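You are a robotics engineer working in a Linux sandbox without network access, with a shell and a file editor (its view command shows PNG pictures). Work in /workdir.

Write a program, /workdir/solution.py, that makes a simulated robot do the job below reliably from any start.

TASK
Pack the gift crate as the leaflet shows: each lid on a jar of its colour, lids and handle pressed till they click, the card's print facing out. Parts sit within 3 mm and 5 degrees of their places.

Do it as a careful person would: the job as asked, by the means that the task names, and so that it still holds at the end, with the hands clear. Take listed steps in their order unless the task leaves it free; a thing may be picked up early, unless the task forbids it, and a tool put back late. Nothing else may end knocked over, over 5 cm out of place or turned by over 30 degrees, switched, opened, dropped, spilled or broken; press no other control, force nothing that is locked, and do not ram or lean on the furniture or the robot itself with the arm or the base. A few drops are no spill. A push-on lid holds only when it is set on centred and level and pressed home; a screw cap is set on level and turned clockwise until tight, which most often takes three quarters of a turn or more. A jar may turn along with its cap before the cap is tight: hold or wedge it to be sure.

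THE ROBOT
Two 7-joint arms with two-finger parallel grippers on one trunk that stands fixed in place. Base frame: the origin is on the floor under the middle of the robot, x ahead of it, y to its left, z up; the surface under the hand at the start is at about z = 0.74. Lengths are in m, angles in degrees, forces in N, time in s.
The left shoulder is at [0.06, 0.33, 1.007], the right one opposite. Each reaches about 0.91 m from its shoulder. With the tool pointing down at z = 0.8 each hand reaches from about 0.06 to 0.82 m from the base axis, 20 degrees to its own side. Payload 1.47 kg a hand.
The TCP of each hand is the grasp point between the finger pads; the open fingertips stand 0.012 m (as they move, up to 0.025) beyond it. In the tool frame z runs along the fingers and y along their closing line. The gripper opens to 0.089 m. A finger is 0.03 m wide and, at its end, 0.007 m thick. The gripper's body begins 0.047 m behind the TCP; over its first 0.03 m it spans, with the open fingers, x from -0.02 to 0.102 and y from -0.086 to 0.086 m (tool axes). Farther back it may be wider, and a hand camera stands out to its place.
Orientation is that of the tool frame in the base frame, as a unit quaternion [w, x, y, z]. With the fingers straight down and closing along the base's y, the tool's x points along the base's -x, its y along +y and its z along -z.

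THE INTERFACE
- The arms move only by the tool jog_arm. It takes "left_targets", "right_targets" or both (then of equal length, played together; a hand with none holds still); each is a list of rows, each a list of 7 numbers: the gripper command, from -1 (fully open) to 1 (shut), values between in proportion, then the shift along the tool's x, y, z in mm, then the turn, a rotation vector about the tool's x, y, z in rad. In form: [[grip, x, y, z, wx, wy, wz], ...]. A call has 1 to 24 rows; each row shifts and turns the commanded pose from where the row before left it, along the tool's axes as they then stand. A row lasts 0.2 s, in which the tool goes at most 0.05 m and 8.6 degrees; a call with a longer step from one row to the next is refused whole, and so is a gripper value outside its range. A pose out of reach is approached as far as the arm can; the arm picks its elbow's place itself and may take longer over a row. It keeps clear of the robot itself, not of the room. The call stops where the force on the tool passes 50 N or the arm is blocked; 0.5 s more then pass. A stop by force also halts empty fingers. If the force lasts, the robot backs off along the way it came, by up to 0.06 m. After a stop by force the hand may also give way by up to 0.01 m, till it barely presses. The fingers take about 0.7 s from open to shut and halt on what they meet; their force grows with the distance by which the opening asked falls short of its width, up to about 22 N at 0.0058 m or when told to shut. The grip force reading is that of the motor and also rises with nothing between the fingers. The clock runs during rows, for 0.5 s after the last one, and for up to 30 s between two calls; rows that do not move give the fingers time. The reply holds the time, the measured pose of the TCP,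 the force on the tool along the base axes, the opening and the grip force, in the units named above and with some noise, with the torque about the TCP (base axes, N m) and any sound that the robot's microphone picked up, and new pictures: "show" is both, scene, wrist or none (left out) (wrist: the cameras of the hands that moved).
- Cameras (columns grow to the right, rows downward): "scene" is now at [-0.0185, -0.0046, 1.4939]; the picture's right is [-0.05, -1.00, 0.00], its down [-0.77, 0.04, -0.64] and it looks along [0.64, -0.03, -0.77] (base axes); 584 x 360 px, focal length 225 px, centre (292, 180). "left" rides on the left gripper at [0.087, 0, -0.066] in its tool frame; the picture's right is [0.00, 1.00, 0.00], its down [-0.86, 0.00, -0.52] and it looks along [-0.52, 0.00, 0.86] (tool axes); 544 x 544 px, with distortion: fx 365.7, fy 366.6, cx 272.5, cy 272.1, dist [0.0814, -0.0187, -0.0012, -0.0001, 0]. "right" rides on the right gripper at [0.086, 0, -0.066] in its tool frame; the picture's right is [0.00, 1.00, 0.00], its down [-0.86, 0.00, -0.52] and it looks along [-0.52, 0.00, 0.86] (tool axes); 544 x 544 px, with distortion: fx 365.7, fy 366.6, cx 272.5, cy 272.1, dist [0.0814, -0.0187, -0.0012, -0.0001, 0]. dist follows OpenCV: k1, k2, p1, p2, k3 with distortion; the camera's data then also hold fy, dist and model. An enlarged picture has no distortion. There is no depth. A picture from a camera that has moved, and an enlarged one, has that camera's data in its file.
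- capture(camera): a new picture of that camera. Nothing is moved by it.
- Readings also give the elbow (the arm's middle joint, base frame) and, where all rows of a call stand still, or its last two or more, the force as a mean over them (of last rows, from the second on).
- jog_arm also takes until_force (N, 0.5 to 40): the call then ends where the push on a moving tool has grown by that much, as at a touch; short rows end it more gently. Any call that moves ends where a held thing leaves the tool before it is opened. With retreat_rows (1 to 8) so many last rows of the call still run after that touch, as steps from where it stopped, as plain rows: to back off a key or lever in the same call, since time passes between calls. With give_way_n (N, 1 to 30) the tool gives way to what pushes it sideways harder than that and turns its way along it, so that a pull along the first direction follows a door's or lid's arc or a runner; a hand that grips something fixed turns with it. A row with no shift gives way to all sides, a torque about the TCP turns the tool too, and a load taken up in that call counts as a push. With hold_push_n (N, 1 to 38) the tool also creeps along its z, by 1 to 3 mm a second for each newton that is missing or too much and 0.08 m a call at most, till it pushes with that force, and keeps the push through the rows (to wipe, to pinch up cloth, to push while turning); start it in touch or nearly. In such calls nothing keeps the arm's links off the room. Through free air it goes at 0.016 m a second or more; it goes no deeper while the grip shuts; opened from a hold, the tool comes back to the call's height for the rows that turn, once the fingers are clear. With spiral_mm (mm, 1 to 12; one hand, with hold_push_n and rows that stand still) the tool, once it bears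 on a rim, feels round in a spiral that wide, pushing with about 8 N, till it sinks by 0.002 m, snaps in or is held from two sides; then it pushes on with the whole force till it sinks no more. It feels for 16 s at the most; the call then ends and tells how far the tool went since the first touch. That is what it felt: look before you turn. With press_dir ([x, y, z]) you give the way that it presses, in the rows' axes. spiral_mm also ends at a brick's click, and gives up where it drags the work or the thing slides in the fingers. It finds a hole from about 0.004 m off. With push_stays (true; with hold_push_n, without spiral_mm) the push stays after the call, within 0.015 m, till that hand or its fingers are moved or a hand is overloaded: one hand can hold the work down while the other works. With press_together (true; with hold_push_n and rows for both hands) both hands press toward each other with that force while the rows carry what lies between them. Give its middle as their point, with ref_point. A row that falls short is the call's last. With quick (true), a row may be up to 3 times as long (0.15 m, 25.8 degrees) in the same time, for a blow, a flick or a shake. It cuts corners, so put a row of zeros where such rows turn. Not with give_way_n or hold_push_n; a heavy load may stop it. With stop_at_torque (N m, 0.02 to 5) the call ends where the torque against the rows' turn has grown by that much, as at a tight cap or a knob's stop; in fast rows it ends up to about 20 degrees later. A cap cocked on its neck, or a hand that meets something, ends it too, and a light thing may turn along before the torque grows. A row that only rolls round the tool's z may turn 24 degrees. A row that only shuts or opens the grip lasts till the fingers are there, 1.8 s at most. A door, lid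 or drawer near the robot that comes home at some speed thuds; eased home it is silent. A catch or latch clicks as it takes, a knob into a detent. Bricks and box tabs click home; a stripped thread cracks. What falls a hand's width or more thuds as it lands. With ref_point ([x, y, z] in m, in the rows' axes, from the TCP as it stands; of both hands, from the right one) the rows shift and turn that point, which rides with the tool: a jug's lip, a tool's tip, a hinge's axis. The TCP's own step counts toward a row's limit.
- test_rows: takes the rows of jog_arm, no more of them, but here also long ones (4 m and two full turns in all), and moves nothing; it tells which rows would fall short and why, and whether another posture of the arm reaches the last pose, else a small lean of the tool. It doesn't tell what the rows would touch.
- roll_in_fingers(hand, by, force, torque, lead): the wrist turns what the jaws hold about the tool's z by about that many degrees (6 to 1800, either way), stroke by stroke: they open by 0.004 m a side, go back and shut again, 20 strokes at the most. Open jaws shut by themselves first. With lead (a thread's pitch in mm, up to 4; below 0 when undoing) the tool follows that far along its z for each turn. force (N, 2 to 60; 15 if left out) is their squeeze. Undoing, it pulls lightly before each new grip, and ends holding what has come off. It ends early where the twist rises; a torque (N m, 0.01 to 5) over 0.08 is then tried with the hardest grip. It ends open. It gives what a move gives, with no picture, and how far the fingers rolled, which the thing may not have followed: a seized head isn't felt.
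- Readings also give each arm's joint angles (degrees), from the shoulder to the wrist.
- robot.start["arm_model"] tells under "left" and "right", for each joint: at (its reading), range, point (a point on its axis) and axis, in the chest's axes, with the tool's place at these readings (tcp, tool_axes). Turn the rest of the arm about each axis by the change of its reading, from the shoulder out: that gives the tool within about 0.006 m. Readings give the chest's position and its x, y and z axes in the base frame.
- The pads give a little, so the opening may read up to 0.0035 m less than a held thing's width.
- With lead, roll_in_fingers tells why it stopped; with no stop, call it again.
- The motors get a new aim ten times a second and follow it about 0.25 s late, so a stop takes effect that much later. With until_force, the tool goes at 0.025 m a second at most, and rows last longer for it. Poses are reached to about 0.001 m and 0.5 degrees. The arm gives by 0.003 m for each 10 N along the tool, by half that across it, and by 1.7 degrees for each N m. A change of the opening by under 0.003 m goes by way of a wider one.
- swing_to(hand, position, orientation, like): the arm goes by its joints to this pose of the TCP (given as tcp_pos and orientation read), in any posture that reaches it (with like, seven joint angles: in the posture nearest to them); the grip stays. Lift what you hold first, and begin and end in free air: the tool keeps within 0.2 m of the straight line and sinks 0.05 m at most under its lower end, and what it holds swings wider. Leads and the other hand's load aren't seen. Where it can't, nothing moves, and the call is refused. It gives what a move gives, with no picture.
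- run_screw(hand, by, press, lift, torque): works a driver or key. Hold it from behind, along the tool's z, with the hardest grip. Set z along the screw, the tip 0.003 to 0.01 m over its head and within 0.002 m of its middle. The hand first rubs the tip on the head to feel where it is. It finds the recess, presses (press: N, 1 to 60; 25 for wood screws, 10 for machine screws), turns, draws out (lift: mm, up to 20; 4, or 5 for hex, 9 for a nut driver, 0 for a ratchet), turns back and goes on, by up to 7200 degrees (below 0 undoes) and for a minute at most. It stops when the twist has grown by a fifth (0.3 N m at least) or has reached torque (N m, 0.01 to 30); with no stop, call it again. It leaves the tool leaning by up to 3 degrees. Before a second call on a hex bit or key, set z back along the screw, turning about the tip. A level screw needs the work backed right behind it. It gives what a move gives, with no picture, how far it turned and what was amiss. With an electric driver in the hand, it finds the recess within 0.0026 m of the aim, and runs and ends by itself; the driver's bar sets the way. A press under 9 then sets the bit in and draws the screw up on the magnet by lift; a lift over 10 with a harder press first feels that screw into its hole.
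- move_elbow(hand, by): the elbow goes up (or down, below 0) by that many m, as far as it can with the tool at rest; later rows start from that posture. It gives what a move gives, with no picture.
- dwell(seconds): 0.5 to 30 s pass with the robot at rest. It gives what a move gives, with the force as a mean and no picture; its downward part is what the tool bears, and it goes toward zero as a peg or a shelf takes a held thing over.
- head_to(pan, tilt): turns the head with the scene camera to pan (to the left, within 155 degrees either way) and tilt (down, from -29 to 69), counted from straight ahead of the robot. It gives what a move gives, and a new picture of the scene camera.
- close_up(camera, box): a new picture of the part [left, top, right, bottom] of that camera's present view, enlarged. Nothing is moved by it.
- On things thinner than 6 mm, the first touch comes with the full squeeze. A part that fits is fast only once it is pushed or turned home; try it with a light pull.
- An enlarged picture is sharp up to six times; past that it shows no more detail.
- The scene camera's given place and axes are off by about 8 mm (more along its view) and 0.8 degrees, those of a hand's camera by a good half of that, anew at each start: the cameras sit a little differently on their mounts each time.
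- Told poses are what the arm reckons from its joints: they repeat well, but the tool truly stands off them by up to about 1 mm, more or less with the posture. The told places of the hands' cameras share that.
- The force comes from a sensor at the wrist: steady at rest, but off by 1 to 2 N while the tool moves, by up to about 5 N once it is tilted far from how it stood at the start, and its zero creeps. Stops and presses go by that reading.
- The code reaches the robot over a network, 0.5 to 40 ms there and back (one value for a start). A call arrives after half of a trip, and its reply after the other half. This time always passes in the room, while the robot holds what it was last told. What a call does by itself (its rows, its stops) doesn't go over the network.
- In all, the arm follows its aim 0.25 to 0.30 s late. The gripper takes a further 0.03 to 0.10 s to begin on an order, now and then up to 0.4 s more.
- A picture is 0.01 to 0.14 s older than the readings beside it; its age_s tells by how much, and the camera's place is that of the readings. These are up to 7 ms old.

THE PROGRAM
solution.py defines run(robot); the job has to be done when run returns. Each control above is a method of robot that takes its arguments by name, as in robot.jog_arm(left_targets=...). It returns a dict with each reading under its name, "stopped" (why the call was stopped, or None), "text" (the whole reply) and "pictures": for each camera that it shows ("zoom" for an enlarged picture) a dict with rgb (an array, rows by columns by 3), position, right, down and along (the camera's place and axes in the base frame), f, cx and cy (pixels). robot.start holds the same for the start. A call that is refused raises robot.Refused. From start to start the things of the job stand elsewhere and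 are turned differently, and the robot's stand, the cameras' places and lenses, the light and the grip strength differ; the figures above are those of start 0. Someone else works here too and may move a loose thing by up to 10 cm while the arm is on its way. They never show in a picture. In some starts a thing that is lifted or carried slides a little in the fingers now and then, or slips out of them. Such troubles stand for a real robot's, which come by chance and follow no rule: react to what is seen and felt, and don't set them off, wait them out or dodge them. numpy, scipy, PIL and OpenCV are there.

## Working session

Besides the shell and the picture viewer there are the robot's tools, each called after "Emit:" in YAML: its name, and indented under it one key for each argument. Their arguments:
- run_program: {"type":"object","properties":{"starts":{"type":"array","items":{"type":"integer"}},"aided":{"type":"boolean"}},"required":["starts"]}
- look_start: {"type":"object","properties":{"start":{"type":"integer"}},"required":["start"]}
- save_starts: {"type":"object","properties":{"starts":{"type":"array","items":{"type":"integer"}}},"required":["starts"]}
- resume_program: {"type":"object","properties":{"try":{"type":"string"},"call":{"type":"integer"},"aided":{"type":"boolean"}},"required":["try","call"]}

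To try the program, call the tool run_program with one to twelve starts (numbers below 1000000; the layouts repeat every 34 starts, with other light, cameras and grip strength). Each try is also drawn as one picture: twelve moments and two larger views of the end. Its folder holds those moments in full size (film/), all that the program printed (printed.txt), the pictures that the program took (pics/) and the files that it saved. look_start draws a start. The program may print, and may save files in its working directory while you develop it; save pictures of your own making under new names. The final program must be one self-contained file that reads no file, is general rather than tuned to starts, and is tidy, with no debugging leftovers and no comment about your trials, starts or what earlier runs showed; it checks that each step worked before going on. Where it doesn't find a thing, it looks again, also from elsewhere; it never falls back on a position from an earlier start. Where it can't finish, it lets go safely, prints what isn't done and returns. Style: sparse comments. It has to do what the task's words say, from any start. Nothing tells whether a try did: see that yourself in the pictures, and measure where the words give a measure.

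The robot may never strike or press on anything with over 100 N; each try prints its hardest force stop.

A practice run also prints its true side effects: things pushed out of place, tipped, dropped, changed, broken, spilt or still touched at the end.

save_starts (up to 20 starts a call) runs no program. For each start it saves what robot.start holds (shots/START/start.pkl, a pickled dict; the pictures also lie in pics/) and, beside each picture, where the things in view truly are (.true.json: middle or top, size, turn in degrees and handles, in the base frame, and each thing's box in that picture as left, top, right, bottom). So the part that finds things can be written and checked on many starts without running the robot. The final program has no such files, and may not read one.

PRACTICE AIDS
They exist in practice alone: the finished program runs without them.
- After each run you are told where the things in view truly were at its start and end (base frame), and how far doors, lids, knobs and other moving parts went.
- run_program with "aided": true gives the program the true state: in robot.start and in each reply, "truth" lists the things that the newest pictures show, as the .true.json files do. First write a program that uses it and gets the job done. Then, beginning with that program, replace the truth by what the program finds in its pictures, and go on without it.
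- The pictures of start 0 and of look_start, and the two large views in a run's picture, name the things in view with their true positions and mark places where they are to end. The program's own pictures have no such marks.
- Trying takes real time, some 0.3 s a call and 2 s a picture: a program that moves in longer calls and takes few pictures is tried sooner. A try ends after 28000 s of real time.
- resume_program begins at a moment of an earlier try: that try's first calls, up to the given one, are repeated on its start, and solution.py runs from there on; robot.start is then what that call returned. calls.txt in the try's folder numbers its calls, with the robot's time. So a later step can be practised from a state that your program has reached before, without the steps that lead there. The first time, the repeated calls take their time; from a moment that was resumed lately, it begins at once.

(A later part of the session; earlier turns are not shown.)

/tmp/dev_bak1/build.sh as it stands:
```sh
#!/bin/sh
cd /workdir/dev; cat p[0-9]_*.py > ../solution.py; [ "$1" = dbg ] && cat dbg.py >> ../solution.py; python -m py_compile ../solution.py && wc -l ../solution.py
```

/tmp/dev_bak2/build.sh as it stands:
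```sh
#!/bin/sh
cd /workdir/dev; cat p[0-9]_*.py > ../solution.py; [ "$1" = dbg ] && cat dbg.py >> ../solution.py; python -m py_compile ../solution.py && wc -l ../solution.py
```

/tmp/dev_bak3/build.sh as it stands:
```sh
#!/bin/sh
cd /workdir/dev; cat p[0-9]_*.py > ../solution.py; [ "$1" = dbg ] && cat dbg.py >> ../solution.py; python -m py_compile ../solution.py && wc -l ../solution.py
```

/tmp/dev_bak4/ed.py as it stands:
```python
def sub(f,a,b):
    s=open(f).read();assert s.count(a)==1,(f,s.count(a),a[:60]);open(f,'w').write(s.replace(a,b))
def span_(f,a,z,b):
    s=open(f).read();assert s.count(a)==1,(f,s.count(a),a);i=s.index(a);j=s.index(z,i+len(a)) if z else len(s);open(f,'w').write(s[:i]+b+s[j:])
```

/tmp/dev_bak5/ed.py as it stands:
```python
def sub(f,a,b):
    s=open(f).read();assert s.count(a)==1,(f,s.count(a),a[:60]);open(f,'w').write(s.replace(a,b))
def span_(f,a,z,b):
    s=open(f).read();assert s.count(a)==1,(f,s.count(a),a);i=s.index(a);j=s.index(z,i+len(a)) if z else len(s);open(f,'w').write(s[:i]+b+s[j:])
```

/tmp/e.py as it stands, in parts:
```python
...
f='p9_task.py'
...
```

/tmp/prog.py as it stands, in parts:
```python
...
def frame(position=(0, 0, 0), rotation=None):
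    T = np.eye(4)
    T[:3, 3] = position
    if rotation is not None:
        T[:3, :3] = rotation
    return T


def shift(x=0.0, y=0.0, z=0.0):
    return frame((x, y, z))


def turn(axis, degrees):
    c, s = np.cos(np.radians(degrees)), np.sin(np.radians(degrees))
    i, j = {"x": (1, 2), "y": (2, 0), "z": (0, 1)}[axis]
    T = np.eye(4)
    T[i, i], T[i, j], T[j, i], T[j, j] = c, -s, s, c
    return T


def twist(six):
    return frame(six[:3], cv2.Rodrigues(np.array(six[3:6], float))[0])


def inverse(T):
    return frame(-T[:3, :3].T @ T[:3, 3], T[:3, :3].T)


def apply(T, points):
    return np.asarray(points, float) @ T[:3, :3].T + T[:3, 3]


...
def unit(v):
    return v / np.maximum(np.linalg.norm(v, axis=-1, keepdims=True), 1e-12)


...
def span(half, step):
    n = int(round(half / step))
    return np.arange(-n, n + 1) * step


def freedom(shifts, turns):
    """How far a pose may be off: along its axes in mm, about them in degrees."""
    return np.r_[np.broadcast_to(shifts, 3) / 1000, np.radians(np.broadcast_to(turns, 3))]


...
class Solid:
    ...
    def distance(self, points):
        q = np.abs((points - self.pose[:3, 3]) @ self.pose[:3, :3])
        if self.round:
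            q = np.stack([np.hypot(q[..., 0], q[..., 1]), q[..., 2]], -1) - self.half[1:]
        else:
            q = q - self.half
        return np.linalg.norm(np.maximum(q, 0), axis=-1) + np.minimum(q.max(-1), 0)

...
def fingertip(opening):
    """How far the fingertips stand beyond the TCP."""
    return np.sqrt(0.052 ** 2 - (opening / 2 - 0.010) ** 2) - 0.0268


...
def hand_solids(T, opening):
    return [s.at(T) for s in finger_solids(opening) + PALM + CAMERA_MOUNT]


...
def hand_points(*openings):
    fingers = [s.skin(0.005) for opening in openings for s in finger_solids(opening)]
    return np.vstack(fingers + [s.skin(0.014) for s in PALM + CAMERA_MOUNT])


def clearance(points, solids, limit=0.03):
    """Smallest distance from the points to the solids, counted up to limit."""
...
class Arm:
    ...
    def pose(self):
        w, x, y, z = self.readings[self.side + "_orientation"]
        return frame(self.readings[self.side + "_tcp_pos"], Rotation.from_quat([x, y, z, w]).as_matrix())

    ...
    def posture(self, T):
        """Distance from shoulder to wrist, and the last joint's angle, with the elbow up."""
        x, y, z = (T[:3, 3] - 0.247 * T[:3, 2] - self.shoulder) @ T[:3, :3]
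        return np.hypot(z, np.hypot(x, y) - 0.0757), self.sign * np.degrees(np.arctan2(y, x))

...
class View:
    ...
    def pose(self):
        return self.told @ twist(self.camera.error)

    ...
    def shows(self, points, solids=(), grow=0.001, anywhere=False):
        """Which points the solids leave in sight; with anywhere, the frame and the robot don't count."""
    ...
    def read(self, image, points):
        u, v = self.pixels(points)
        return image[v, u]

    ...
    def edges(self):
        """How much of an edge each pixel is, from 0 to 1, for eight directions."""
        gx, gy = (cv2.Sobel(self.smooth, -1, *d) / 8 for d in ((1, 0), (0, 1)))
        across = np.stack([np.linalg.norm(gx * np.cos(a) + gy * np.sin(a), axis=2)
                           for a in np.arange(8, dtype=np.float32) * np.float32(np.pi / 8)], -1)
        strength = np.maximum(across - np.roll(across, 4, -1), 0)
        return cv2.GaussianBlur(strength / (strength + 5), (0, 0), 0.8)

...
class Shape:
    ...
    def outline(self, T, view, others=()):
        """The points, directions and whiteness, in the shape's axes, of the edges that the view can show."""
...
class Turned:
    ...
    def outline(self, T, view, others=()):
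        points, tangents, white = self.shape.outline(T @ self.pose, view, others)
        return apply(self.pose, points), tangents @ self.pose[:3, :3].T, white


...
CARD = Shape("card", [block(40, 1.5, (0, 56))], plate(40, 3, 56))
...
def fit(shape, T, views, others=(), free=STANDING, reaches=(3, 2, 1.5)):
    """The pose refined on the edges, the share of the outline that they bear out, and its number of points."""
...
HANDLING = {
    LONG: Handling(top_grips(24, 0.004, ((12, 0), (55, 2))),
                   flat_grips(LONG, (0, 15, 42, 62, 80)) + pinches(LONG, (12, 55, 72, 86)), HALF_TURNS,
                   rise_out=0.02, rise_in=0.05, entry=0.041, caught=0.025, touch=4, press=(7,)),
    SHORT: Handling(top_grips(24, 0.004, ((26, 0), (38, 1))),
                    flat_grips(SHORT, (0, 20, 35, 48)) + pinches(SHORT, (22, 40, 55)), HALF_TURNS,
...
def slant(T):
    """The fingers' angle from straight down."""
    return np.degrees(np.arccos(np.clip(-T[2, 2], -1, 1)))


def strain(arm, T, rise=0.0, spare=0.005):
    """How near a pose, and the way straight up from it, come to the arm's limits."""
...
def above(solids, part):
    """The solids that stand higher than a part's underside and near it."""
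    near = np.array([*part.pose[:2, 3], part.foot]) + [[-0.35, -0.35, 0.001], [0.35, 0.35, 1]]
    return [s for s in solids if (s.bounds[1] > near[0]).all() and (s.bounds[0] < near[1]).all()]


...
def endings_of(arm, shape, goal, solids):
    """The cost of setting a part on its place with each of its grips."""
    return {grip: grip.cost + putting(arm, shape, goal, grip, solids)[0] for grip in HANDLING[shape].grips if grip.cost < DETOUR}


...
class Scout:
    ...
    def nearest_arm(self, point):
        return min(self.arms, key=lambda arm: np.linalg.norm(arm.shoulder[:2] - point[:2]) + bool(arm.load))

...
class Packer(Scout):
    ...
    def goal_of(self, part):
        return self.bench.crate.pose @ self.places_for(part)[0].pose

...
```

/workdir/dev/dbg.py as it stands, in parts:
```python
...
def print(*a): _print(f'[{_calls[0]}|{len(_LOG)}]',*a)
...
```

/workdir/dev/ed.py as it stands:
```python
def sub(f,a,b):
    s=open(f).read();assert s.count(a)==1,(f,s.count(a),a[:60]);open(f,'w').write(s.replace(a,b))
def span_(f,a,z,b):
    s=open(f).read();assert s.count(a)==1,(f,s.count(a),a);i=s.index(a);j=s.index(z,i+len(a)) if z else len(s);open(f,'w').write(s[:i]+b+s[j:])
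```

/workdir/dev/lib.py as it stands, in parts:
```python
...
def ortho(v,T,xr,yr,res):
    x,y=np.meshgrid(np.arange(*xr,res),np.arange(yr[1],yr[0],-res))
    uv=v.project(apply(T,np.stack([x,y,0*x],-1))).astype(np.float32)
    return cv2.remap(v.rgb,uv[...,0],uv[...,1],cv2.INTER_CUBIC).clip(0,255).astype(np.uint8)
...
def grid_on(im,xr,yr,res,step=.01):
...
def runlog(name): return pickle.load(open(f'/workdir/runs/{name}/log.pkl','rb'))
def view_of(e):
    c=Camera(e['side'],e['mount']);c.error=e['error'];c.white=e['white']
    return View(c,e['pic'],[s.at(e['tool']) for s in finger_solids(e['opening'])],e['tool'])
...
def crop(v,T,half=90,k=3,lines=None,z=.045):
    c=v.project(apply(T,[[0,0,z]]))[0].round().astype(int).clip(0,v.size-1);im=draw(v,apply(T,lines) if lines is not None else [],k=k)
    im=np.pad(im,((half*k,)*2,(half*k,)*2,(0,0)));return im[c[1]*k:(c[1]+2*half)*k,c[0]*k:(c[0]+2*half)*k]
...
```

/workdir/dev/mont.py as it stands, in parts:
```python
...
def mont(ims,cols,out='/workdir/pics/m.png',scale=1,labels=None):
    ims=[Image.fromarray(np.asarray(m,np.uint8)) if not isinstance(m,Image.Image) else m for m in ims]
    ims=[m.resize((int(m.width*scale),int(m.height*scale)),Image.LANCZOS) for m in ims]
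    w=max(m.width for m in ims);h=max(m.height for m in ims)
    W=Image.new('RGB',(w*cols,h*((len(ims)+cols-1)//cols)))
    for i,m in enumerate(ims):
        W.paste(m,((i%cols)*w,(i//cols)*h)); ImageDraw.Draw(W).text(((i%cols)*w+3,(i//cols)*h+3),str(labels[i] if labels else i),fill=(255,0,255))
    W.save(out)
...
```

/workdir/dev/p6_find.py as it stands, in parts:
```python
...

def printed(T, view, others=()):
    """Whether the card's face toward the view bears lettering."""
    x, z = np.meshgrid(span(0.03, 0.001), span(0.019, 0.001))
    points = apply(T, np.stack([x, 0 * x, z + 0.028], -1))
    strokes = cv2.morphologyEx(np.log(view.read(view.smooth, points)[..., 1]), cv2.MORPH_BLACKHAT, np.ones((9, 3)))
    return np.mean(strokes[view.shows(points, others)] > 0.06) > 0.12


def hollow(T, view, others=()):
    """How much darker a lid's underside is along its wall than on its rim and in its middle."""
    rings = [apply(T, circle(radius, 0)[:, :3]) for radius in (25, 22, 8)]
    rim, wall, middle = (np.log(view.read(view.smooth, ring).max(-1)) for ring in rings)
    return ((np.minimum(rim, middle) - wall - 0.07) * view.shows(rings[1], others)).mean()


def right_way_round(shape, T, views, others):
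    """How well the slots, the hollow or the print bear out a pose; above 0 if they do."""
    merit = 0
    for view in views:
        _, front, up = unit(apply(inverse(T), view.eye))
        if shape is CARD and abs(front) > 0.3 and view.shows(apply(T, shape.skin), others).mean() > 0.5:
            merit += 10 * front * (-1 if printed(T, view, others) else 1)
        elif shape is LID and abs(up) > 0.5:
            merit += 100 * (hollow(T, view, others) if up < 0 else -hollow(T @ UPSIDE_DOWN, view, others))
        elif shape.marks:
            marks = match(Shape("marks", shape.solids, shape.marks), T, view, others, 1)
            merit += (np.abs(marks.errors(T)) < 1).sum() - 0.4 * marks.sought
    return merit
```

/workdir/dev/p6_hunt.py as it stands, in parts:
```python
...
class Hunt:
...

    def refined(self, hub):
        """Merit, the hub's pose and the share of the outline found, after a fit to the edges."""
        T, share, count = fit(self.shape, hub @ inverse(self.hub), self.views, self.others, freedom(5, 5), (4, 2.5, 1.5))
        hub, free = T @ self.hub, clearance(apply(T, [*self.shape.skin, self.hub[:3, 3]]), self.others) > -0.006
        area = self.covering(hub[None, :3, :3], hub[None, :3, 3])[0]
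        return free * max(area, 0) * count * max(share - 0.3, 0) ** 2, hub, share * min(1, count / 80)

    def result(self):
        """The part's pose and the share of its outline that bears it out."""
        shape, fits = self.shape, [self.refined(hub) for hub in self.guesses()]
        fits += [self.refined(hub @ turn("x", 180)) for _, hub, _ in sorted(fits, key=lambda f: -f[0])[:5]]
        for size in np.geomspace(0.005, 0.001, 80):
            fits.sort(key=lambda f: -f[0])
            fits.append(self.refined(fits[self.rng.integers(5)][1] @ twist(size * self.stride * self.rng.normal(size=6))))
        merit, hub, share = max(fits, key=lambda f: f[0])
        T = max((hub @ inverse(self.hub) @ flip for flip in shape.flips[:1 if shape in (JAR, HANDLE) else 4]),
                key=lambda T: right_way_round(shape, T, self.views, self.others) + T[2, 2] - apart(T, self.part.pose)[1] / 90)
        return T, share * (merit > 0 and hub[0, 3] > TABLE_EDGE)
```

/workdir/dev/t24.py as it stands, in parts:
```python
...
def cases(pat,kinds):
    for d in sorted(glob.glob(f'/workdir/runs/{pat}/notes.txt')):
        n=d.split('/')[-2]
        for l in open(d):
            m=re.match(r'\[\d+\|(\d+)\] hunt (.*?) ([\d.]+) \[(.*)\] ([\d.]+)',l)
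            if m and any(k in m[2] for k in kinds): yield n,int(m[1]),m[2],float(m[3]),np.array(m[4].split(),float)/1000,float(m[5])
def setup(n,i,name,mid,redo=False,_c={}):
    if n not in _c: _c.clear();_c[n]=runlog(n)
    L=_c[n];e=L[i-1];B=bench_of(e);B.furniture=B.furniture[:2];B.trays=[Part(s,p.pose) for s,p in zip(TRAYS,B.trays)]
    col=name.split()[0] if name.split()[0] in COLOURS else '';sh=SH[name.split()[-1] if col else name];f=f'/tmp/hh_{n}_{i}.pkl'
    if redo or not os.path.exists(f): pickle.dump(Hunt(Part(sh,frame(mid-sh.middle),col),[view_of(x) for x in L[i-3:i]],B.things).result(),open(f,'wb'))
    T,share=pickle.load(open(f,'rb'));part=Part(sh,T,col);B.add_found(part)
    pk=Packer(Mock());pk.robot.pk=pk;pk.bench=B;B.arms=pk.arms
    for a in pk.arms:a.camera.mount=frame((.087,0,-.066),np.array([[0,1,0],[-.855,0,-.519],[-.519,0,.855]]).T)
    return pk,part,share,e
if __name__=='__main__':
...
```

```bash
cd /workdir/dev; python - <<'EOF'
from ed import *
sub('t24.py','''    return pk,part,share,e''','''    for p in B.packed:
        min((q for q in pk.places if str(q)==str(p)),key=lambda q:np.linalg.norm((q.pose-p.place)[:3,3])).part=p
    return pk,part,share,e''')
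EOF
cat > t25.py <<'EOF'
# why is there no plan
from t24 import *
import collections
for a in sys.argv[1:]:
    n,i=a.split(':');c=[c for c in cases(n,['']) if c[1]==int(i)][0];pk,part,share,e=setup(n,c[1],c[2],c[4]);B=pk.bench;way=HANDLING[part.shape]
    solids=above(B.solids(part),part);arm=pk.nearest_arm(part.middle);why=collections.Counter();best=[]
    print(a,part,'foot',round(part.foot,4),'last',min(min(endings_of(x,part.shape,pk.goal_of(part),B.solids(part)).values()) for x in pk.arms))
    for g in way.grips+way.rescue:
        pivot=frame(apply(g.pose,(0,0,fingertip(g.width)-.006)));pts=hand_points(g.approach,g.width)
        for spin in way.spins:
            for lean in g.leans:
                T=part.pose@turn('z',spin)@pivot@turn('x',lean)@inverse(pivot)@g.pose
                if slant(T)>55: continue
                low=(apply(T,pts)[:,2].min()-part.foot)*1000
                if low<-.5: why['low']+=1;continue
                if strain(arm,T,way.rise_out)==np.inf: why['reach']+=1;best.append((-1-arm.posture(T)[0],slant(T),g.width,low,arm.posture(T)));continue
                r=clearance(apply(T,pts),solids);why['room']+=1;best.append((r,slant(T),g.width,low,g.slack,lean,min(solids,key=lambda s:s.distance(apply(T,pts)).min()).half*1000))
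    print(why)
    for b in sorted(best,key=lambda b:-b[0])[:3]: print('  ',*[np.round(x,4) for x in b])
EOF
python t25.py 021_start15:16 021_start15:34 021_start43:18 022_start74:17 022_start74:118 022_start75:15 022_start76:25 022_start81:24 023_start70:14 023_start71:34 023_start71:46 023_start75:19 023_start75:31
```

```text
021_start15:16 short divider foot 0.7593 last 0.968732581109804
Counter({'low': 436, 'room': 70})
   -0.0013 20.7288 0.04 0.1998 0.011 0 [61.  2. 20.]
   -0.0013 20.7288 0.04 0.1998 0.011 0 [61.  2. 20.]
   -0.0013 10.9237 0.04 0.1321 0.011 0 [61.  2. 20.]
021_start15:34 short divider foot 0.7599 last inf
Counter({'low': 412, 'room': 70})
   0.03 10.1862 0.04 0.4933 0.011 0 [23.5 23.5  6. ]
   0.03 10.1862 0.04 0.4933 0.011 0 [23.5 23.5  6. ]
   0.03 20.1862 0.04 0.5171 0.011 0 [26.  26.  36.5]
021_start43:18 short divider foot 0.7466 last 0.7027710042415332
Counter({'room': 1076, 'reach': 164})
   0.0197 7.8045 0.004 30.9975 0.008 -8 [26.  26.  36.5]
   0.0197 7.8045 0.004 30.9975 0.008 8 [26.  26.  36.5]
   0.0188 15.7997 0.004 29.4066 0.008 -16 [6. 4. 7.]
022_start74:17 short divider foot 0.7589 last 0.9333824213039397
Counter({'low': 436, 'room': 70})
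   -0.0019 20.8022 0.04 0.5552 0.011 0 [61.  2. 20.]
   -0.0019 20.8022 0.04 0.5552 0.011 0 [61.  2. 20.]
   -0.0019 10.9624 0.04 0.3066 0.011 0 [61.  2. 20.]
022_start74:118 card foot 0.7442 last 3.710617693735456
Counter({'low': 266, 'reach': 28, 'room': 22})
   -0.0023 9.0756 0.056 1.0439 0.011 0 [140.   3.   6.]
   -0.0025 11.0389 0.056 0.8138 0.011 0 [140.   3.   6.]
   -0.0026 21.0135 0.056 0.4573 0.011 0 [140.   3.   6.]
022_start75:15 long divider foot 0.7403 last 0.4810570049536178
Counter({'low': 600, 'reach': 90})
   -1.6448 19.9507 0.0398 0.6264 [ 0.6448 91.0463]
   -1.6448 19.9507 0.0398 0.6264 [  0.6448 -88.9537]
   -1.6449 19.9507 0.0398 0.5542 [ 0.6449 92.1677]
022_start76:25 short divider foot 0.7434 last 0.9663633659076409
Counter({'room': 1079, 'low': 140, 'reach': 17})
   0.03 37.5683 0.004 12.0195 0.016 8 [6. 4. 7.]
   0.03 44.9065 0.004 11.0676 0.016 16 [6. 4. 7.]
   0.03 39.5123 0.004 10.1552 0.016 0 [6. 4. 7.]
022_start81:24 short divider foot 0.7439 last 0.9328455976550867
Counter({'room': 798, 'reach': 382, 'low': 70})
   -0.0006 20.2048 0.004 17.316 0.016 7 [61.  2. 20.]
   -0.0006 20.2048 0.004 17.316 0.016 -7 [61.  2. 20.]
   -0.0007 10.4789 0.004 19.8064 0.016 7 [61.  2. 20.]
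023_start70:14 long divider foot 0.7593 last 0.37177940685660893
Counter({'low': 568, 'reach': 84, 'room': 6})
   -0.002 20.1359 0.04 0.2097 0.011 0 [61.  2. 20.]
   -0.002 20.1359 0.04 0.2097 0.011 0 [61.  2. 20.]
   -0.0055 20.1359 0.04 0.2095 0.011 0 [26.  26.  36.5]
023_start71:34 card foot 0.7403 last 2.255284958891298
Counter({'low': 250, 'reach': 102, 'room': 24})
   -0.0019 21.5203 0.0551 -0.3404 0.011 0 [140. 125.   2.]
   -0.0019 21.5203 0.0551 -0.3404 0.011 0 [140. 125.   2.]
   -0.0019 13.4625 0.0551 -0.4365 0.011 0 [140. 125.   2.]
023_start71:46 card foot 0.7403 last 2.255284958891298
Counter({'low': 150, 'reach': 136, 'room': 92})
   0.0011 11.3345 0.0551 4.8008 0.011 0 [140. 125.   2.]
   0.0011 11.3345 0.0551 4.8008 0.011 0 [140. 125.   2.]
   0.0006 18.6317 0.0551 4.3028 0.011 0 [140. 125.   2.]
023_start75:19 long divider foot 0.7396 last 0.4809766932298283
Counter({'low': 508, 'room': 239, 'reach': 31})
   0.001 47.5179 0.004 6.063 0.008 -16 [  3. 125.   6.]
   0.001 47.5179 0.004 6.063 0.008 16 [  3. 125.   6.]
   -0.0004 47.5179 0.004 5.9917 0.008 16 [6. 4. 7.]
023_start75:31 long divider foot 0.7398 last 0.4809766932298283
Counter({'low': 518, 'room': 242, 'reach': 36})
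   0.0007 47.5994 0.004 5.9805 0.008 -16 [61.  2. 20.]
   0.0001 47.5994 0.004 5.9805 0.008 16 [61.  2. 20.]
   0.0 18.6016 0.004 4.2102 0.026 -45 [140. 125.   2.]
```

```bash
cd /workdir/dev; cat > t26.py <<'EOF'
from t24 import *
ims=[]
for n,i in (('023_start71',28),('023_start71',52),('022_start74',118)):
    c=[c for c in cases(n,['']) if c[1]==i][0];pk,part,share,e=setup(n,c[1],c[2],c[4]);L=runlog(n)
    for x in L[i-3:i]:
        v=view_of(x);ims.append(crop(v,part.pose@frame(CARD.middle),75,3,CARD.outline(part.pose,v)[0]-CARD.middle,0))
    v=view_of(L[i-2]);T=part.pose@shift(0,-.0015,.028)@turn('x',90)
    ims.append(grid_on(ortho(v,T,(-.045,.045),(-.045,.045),.0002),(-.045,.045),(-.045,.045),.0002))
mont(ims,4)
EOF
python t26.py
```

```text
(no output)
```

View /workdir/pics/m.png

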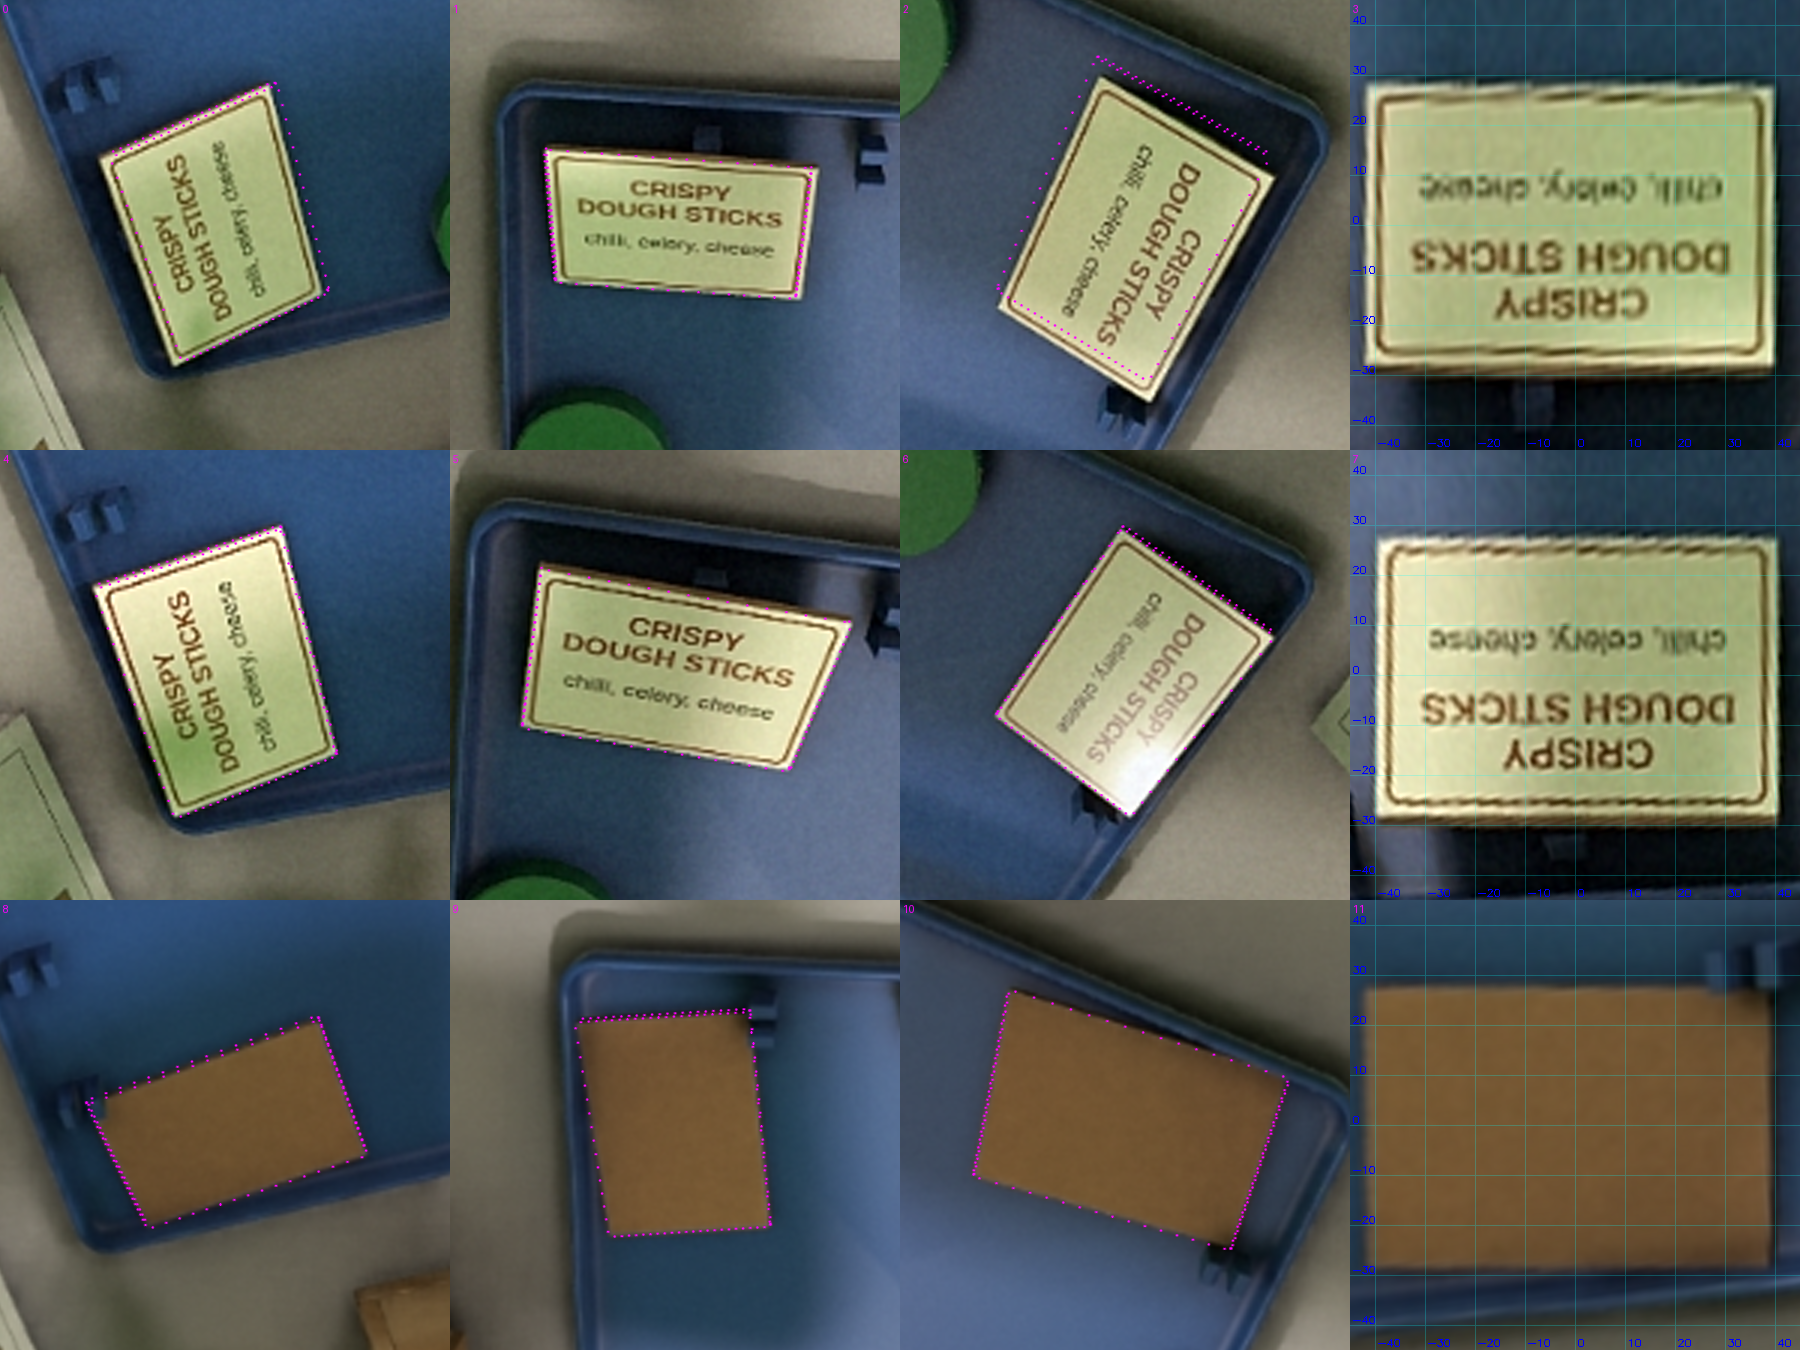

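```bash
cd /workdir/dev; cat > _e.py <<'EOF'
from ed import *
span_('p6_hunt.py','    def refined(self, hub):','        hub, free =','''    def refined(self, hub, reach=4):
        """Merit, the hub's pose and the share of the outline found, after a fit to the edges."""
        reaches = [r for r in (14, 8, 4, 2.5, 1.5) if r <= reach]
        T, share, count = fit(self.shape, hub @ inverse(self.hub), self.views, self.others, freedom(5, 5), reaches)
''')
span_('p6_hunt.py','''        fits += [self.refined(hub @ turn("x", 180))''','''        merit, hub, share = max''','''        for _, hub, _ in sorted(fits, key=lambda f: -f[0])[:8]:
            fits += [self.refined(hub @ turn("x", 180)), self.refined(hub, 8), self.refined(hub, 14)]
        for size in np.geomspace(0.006, 0.001, 100):
            fits.sort(key=lambda f: -f[0])
            nudge = twist(size * self.stride * self.rng.normal(size=6))
            fits.append(self.refined(fits[self.rng.integers(5)][1] @ nudge, self.rng.choice((4, 8, 14))))
''')
span_('p6_find.py','def printed(','def hollow(','''def lettering(T, view, others=()):
    """The shares of ink on the card's face toward the view: in its lower, middle and upper third."""
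    x, z = np.meshgrid(span(0.03, 0.001), span(0.019, 0.001))
    points = apply(T, np.stack([x, 0 * x, z + 0.028], -1))
    ink = cv2.morphologyEx(np.log(view.read(view.smooth, points)[..., 1]), cv2.MORPH_BLACKHAT, np.ones((9, 3))) > 0.06
    seen = view.shows(points, others)
    return (ink & seen).reshape(3, -1).sum(1) / np.maximum(seen.reshape(3, -1).sum(1), 100)


''')
sub('p6_find.py','''            merit += 10 * front * (-1 if printed(T, view, others) else 1)
''','''            ink = lettering(T, view, others)
            merit += 50 * (ink[2] - ink[0]) - 10 * front if ink.mean() > 0.12 else 10 * front
''')
EOF
python _e.py; cat > t27.py <<'EOF'
from t24 import *
for n in sorted(glob.glob('/workdir/runs/02[1-4]_*')):
    n=n.split('/')[-1];L=runlog(n)
    for i,e in enumerate(L):
        if e['other'] and e['other'][0]=='card':
            v=view_of(e);_,tool,g,op=e['other'];v.body+=hand_solids(tool,op);T=tool@inverse(g)
            print(n,i,unit(apply(inverse(T),v.eye)).round(2),lettering(T,v).round(2),[round(right_way_round(CARD,T@f,[v],())) for f in CARD.flips])
EOF
export OMP_NUM_THREADS=1; python t27.py > /tmp/a2.txt 2>&1 & (timeout 570 python t24.py '02[1-4]_*' card 0 1 redo 2>&1 | cut -c1-170); wait; cat /tmp/a2.txt
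```

```text
021_start43:77 card 0.96>0.96 [ 732. -313.  775.] tilt 0 hd -90 err 1/0 | cost 5 right slant 0 grip 0 w3 sl16 lean 0  0s
022_start74:118 card 0.92>0.93 [ 692. -251.  747.] tilt 91 hd 5 err 2/90 | cost inf NONE 0s
023_start70:42 card 0.90>0.88 [ 786. -361.  776.] tilt 19 hd -90 err 5/18 | cost 10 right slant 12 grip 0 w3 sl16 lean 7  0s
023_start71:28 card 0.81>0.64 [ 711. -270.  747.] tilt 78 hd -91 err 9/69 | cost inf NONE 0s
023_start71:31 card 0.57>0.59 [ 722. -271.  765.] tilt 151 hd -115 err 16/69
023_start71:34 card 0.77>0.75 [ 710. -271.  753.] tilt 70 hd -90 err 2/69 | cost inf NONE 0s
023_start71:37 card 0.59>0.56 [ 732. -256.  750.] tilt 96 hd -90 err 27/68
023_start71:40 card 0.77>0.66 [ 722. -274.  770.] tilt 32 hd -92 err 17/68 | cost 52 right slant 12 grip 15 w3 sl26 lean 35  16s
023_start71:43 card 0.59>0.57 [ 730. -274.  749.] tilt 108 hd -90 err 19/68
023_start71:46 card 0.66>0.71 [ 712. -275.  750.] tilt 71 hd -91 err 6/68 | cost inf NONE 0s
023_start71:49 card 0.82>0.72 [ 714. -272.  751.] tilt 77 hd -92 err 6/68 | cost inf NONE 0s
023_start71:52 card 0.85>0.90 [ 716. -275.  757.] tilt 67 hd -94 err 2/67 | cost inf NONE 0s
023_start71:55 card 0.58>0.88 [ 715. -275.  757.] tilt 67 hd -92 err 2/67 | cost 81 right slant 9 grip 76 w55 sl11 lean 0 ROUGH 0s
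023_start71:58 card 0.71>0.66 [ 713. -275.  756.] tilt 74 hd -94 err 1/67 | cost 31 right slant 16 grip 90 w56 sl11 lean 0  1s
023_start74:27 card 0.93>0.95 [ 715. -299.  773.] tilt 0 hd -91 err 2/0 | cost 3 right slant 0 grip 0 w3 sl16 lean 0  0s
023_start75:62 card 0.95>0.94 [ 733. -296.  775.] tilt 0 hd -90 err 1/0 | cost 3 right slant 0 grip 0 w3 sl16 lean 0  0s
024_start6:28 card 0.70>0.92 [ 338. -109.  743.] tilt 89 hd -1 err 3/90 | cost 25 left slant 2 grip 90 w56 sl11 lean 0  5s
024_start6:31 card 0.83>0.00 [-185. -109.  844.] tilt 63 hd -13 err 535/90
024_start6:34 card 0.98>0.00 [-395. -111.  764.] tilt 84 hd 77 err 735/90
021_start13 70 [-0.02 -0.74  0.68] [0.19 0.28 0.47] [21, -22, -6, 6]
021_start15 146 [ 0.   -0.75  0.67] [0.12 0.2  0.37] [20, -21, -4, 5]
021_start17 62 [-0.01 -0.73  0.68] [0.24 0.24 0.42] [16, -17, -1, 1]
021_start36 79 [ 0.01 -0.75  0.66] [0.25 0.26 0.38] [14, -15, 2, -1]
021_start36 81 [ 0.01 -0.75  0.66] [0.23 0.24 0.36] [14, -15, 1, -1]
021_start37 62 [ 0.01 -0.74  0.67] [0.24 0.26 0.35] [13, -14, 3, -2]
021_start39 66 [ 0.   -0.74  0.67] [0.19 0.29 0.46] [21, -22, -5, 6]
021_start40 62 [-0.   -0.75  0.67] [0.24 0.27 0.39] [15, -16, 1, 0]
021_start41 73 [ 0.01 -0.75  0.66] [0.25 0.28 0.36] [13, -14, 3, -2]
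021_start43 80 [-0.01  0.74  0.67] [0. 0. 0.] [7, -8, 8, -7]
023_start70 45 [-0.01 -0.74  0.67] [0.28 0.3  0.33] [10, -11, 6, -5]
023_start74 29 [-0.   -0.75  0.66] [0.28 0.39 0.24] [6, -6, 10, -9]
023_start75 65 [-0.02 -0.74  0.67] [0.26 0.24 0.32] [11, -12, 5, -4]
```

```bash
cd /workdir; wc -l dev/p*.py; cat dev/build.sh
```

```text
    77 dev/p0_head.py
   133 dev/p1_model.py
   168 dev/p2_arm.py
   156 dev/p3_view.py
   189 dev/p4_shape.py
    99 dev/p5_fit.py
   171 dev/p6_find.py
    94 dev/p6_hunt.py
   353 dev/p7_plan.py
   133 dev/p8_bench.py
   605 dev/p9_task.py
  2178 total
#!/bin/sh
# dbg [extra]: debug build; no argument: clean build (lines that start with note( are left out)
cd /workdir/dev
if [ "$1" = dbg ]; then cat p[0-9]_*.py dbg.py $2 > ../solution.py; else cat p[0-9]_*.py | grep -v '^ *note(' > ../solution.py; fi
python -m py_compile ../solution.py && wc -l ../solution.py
```

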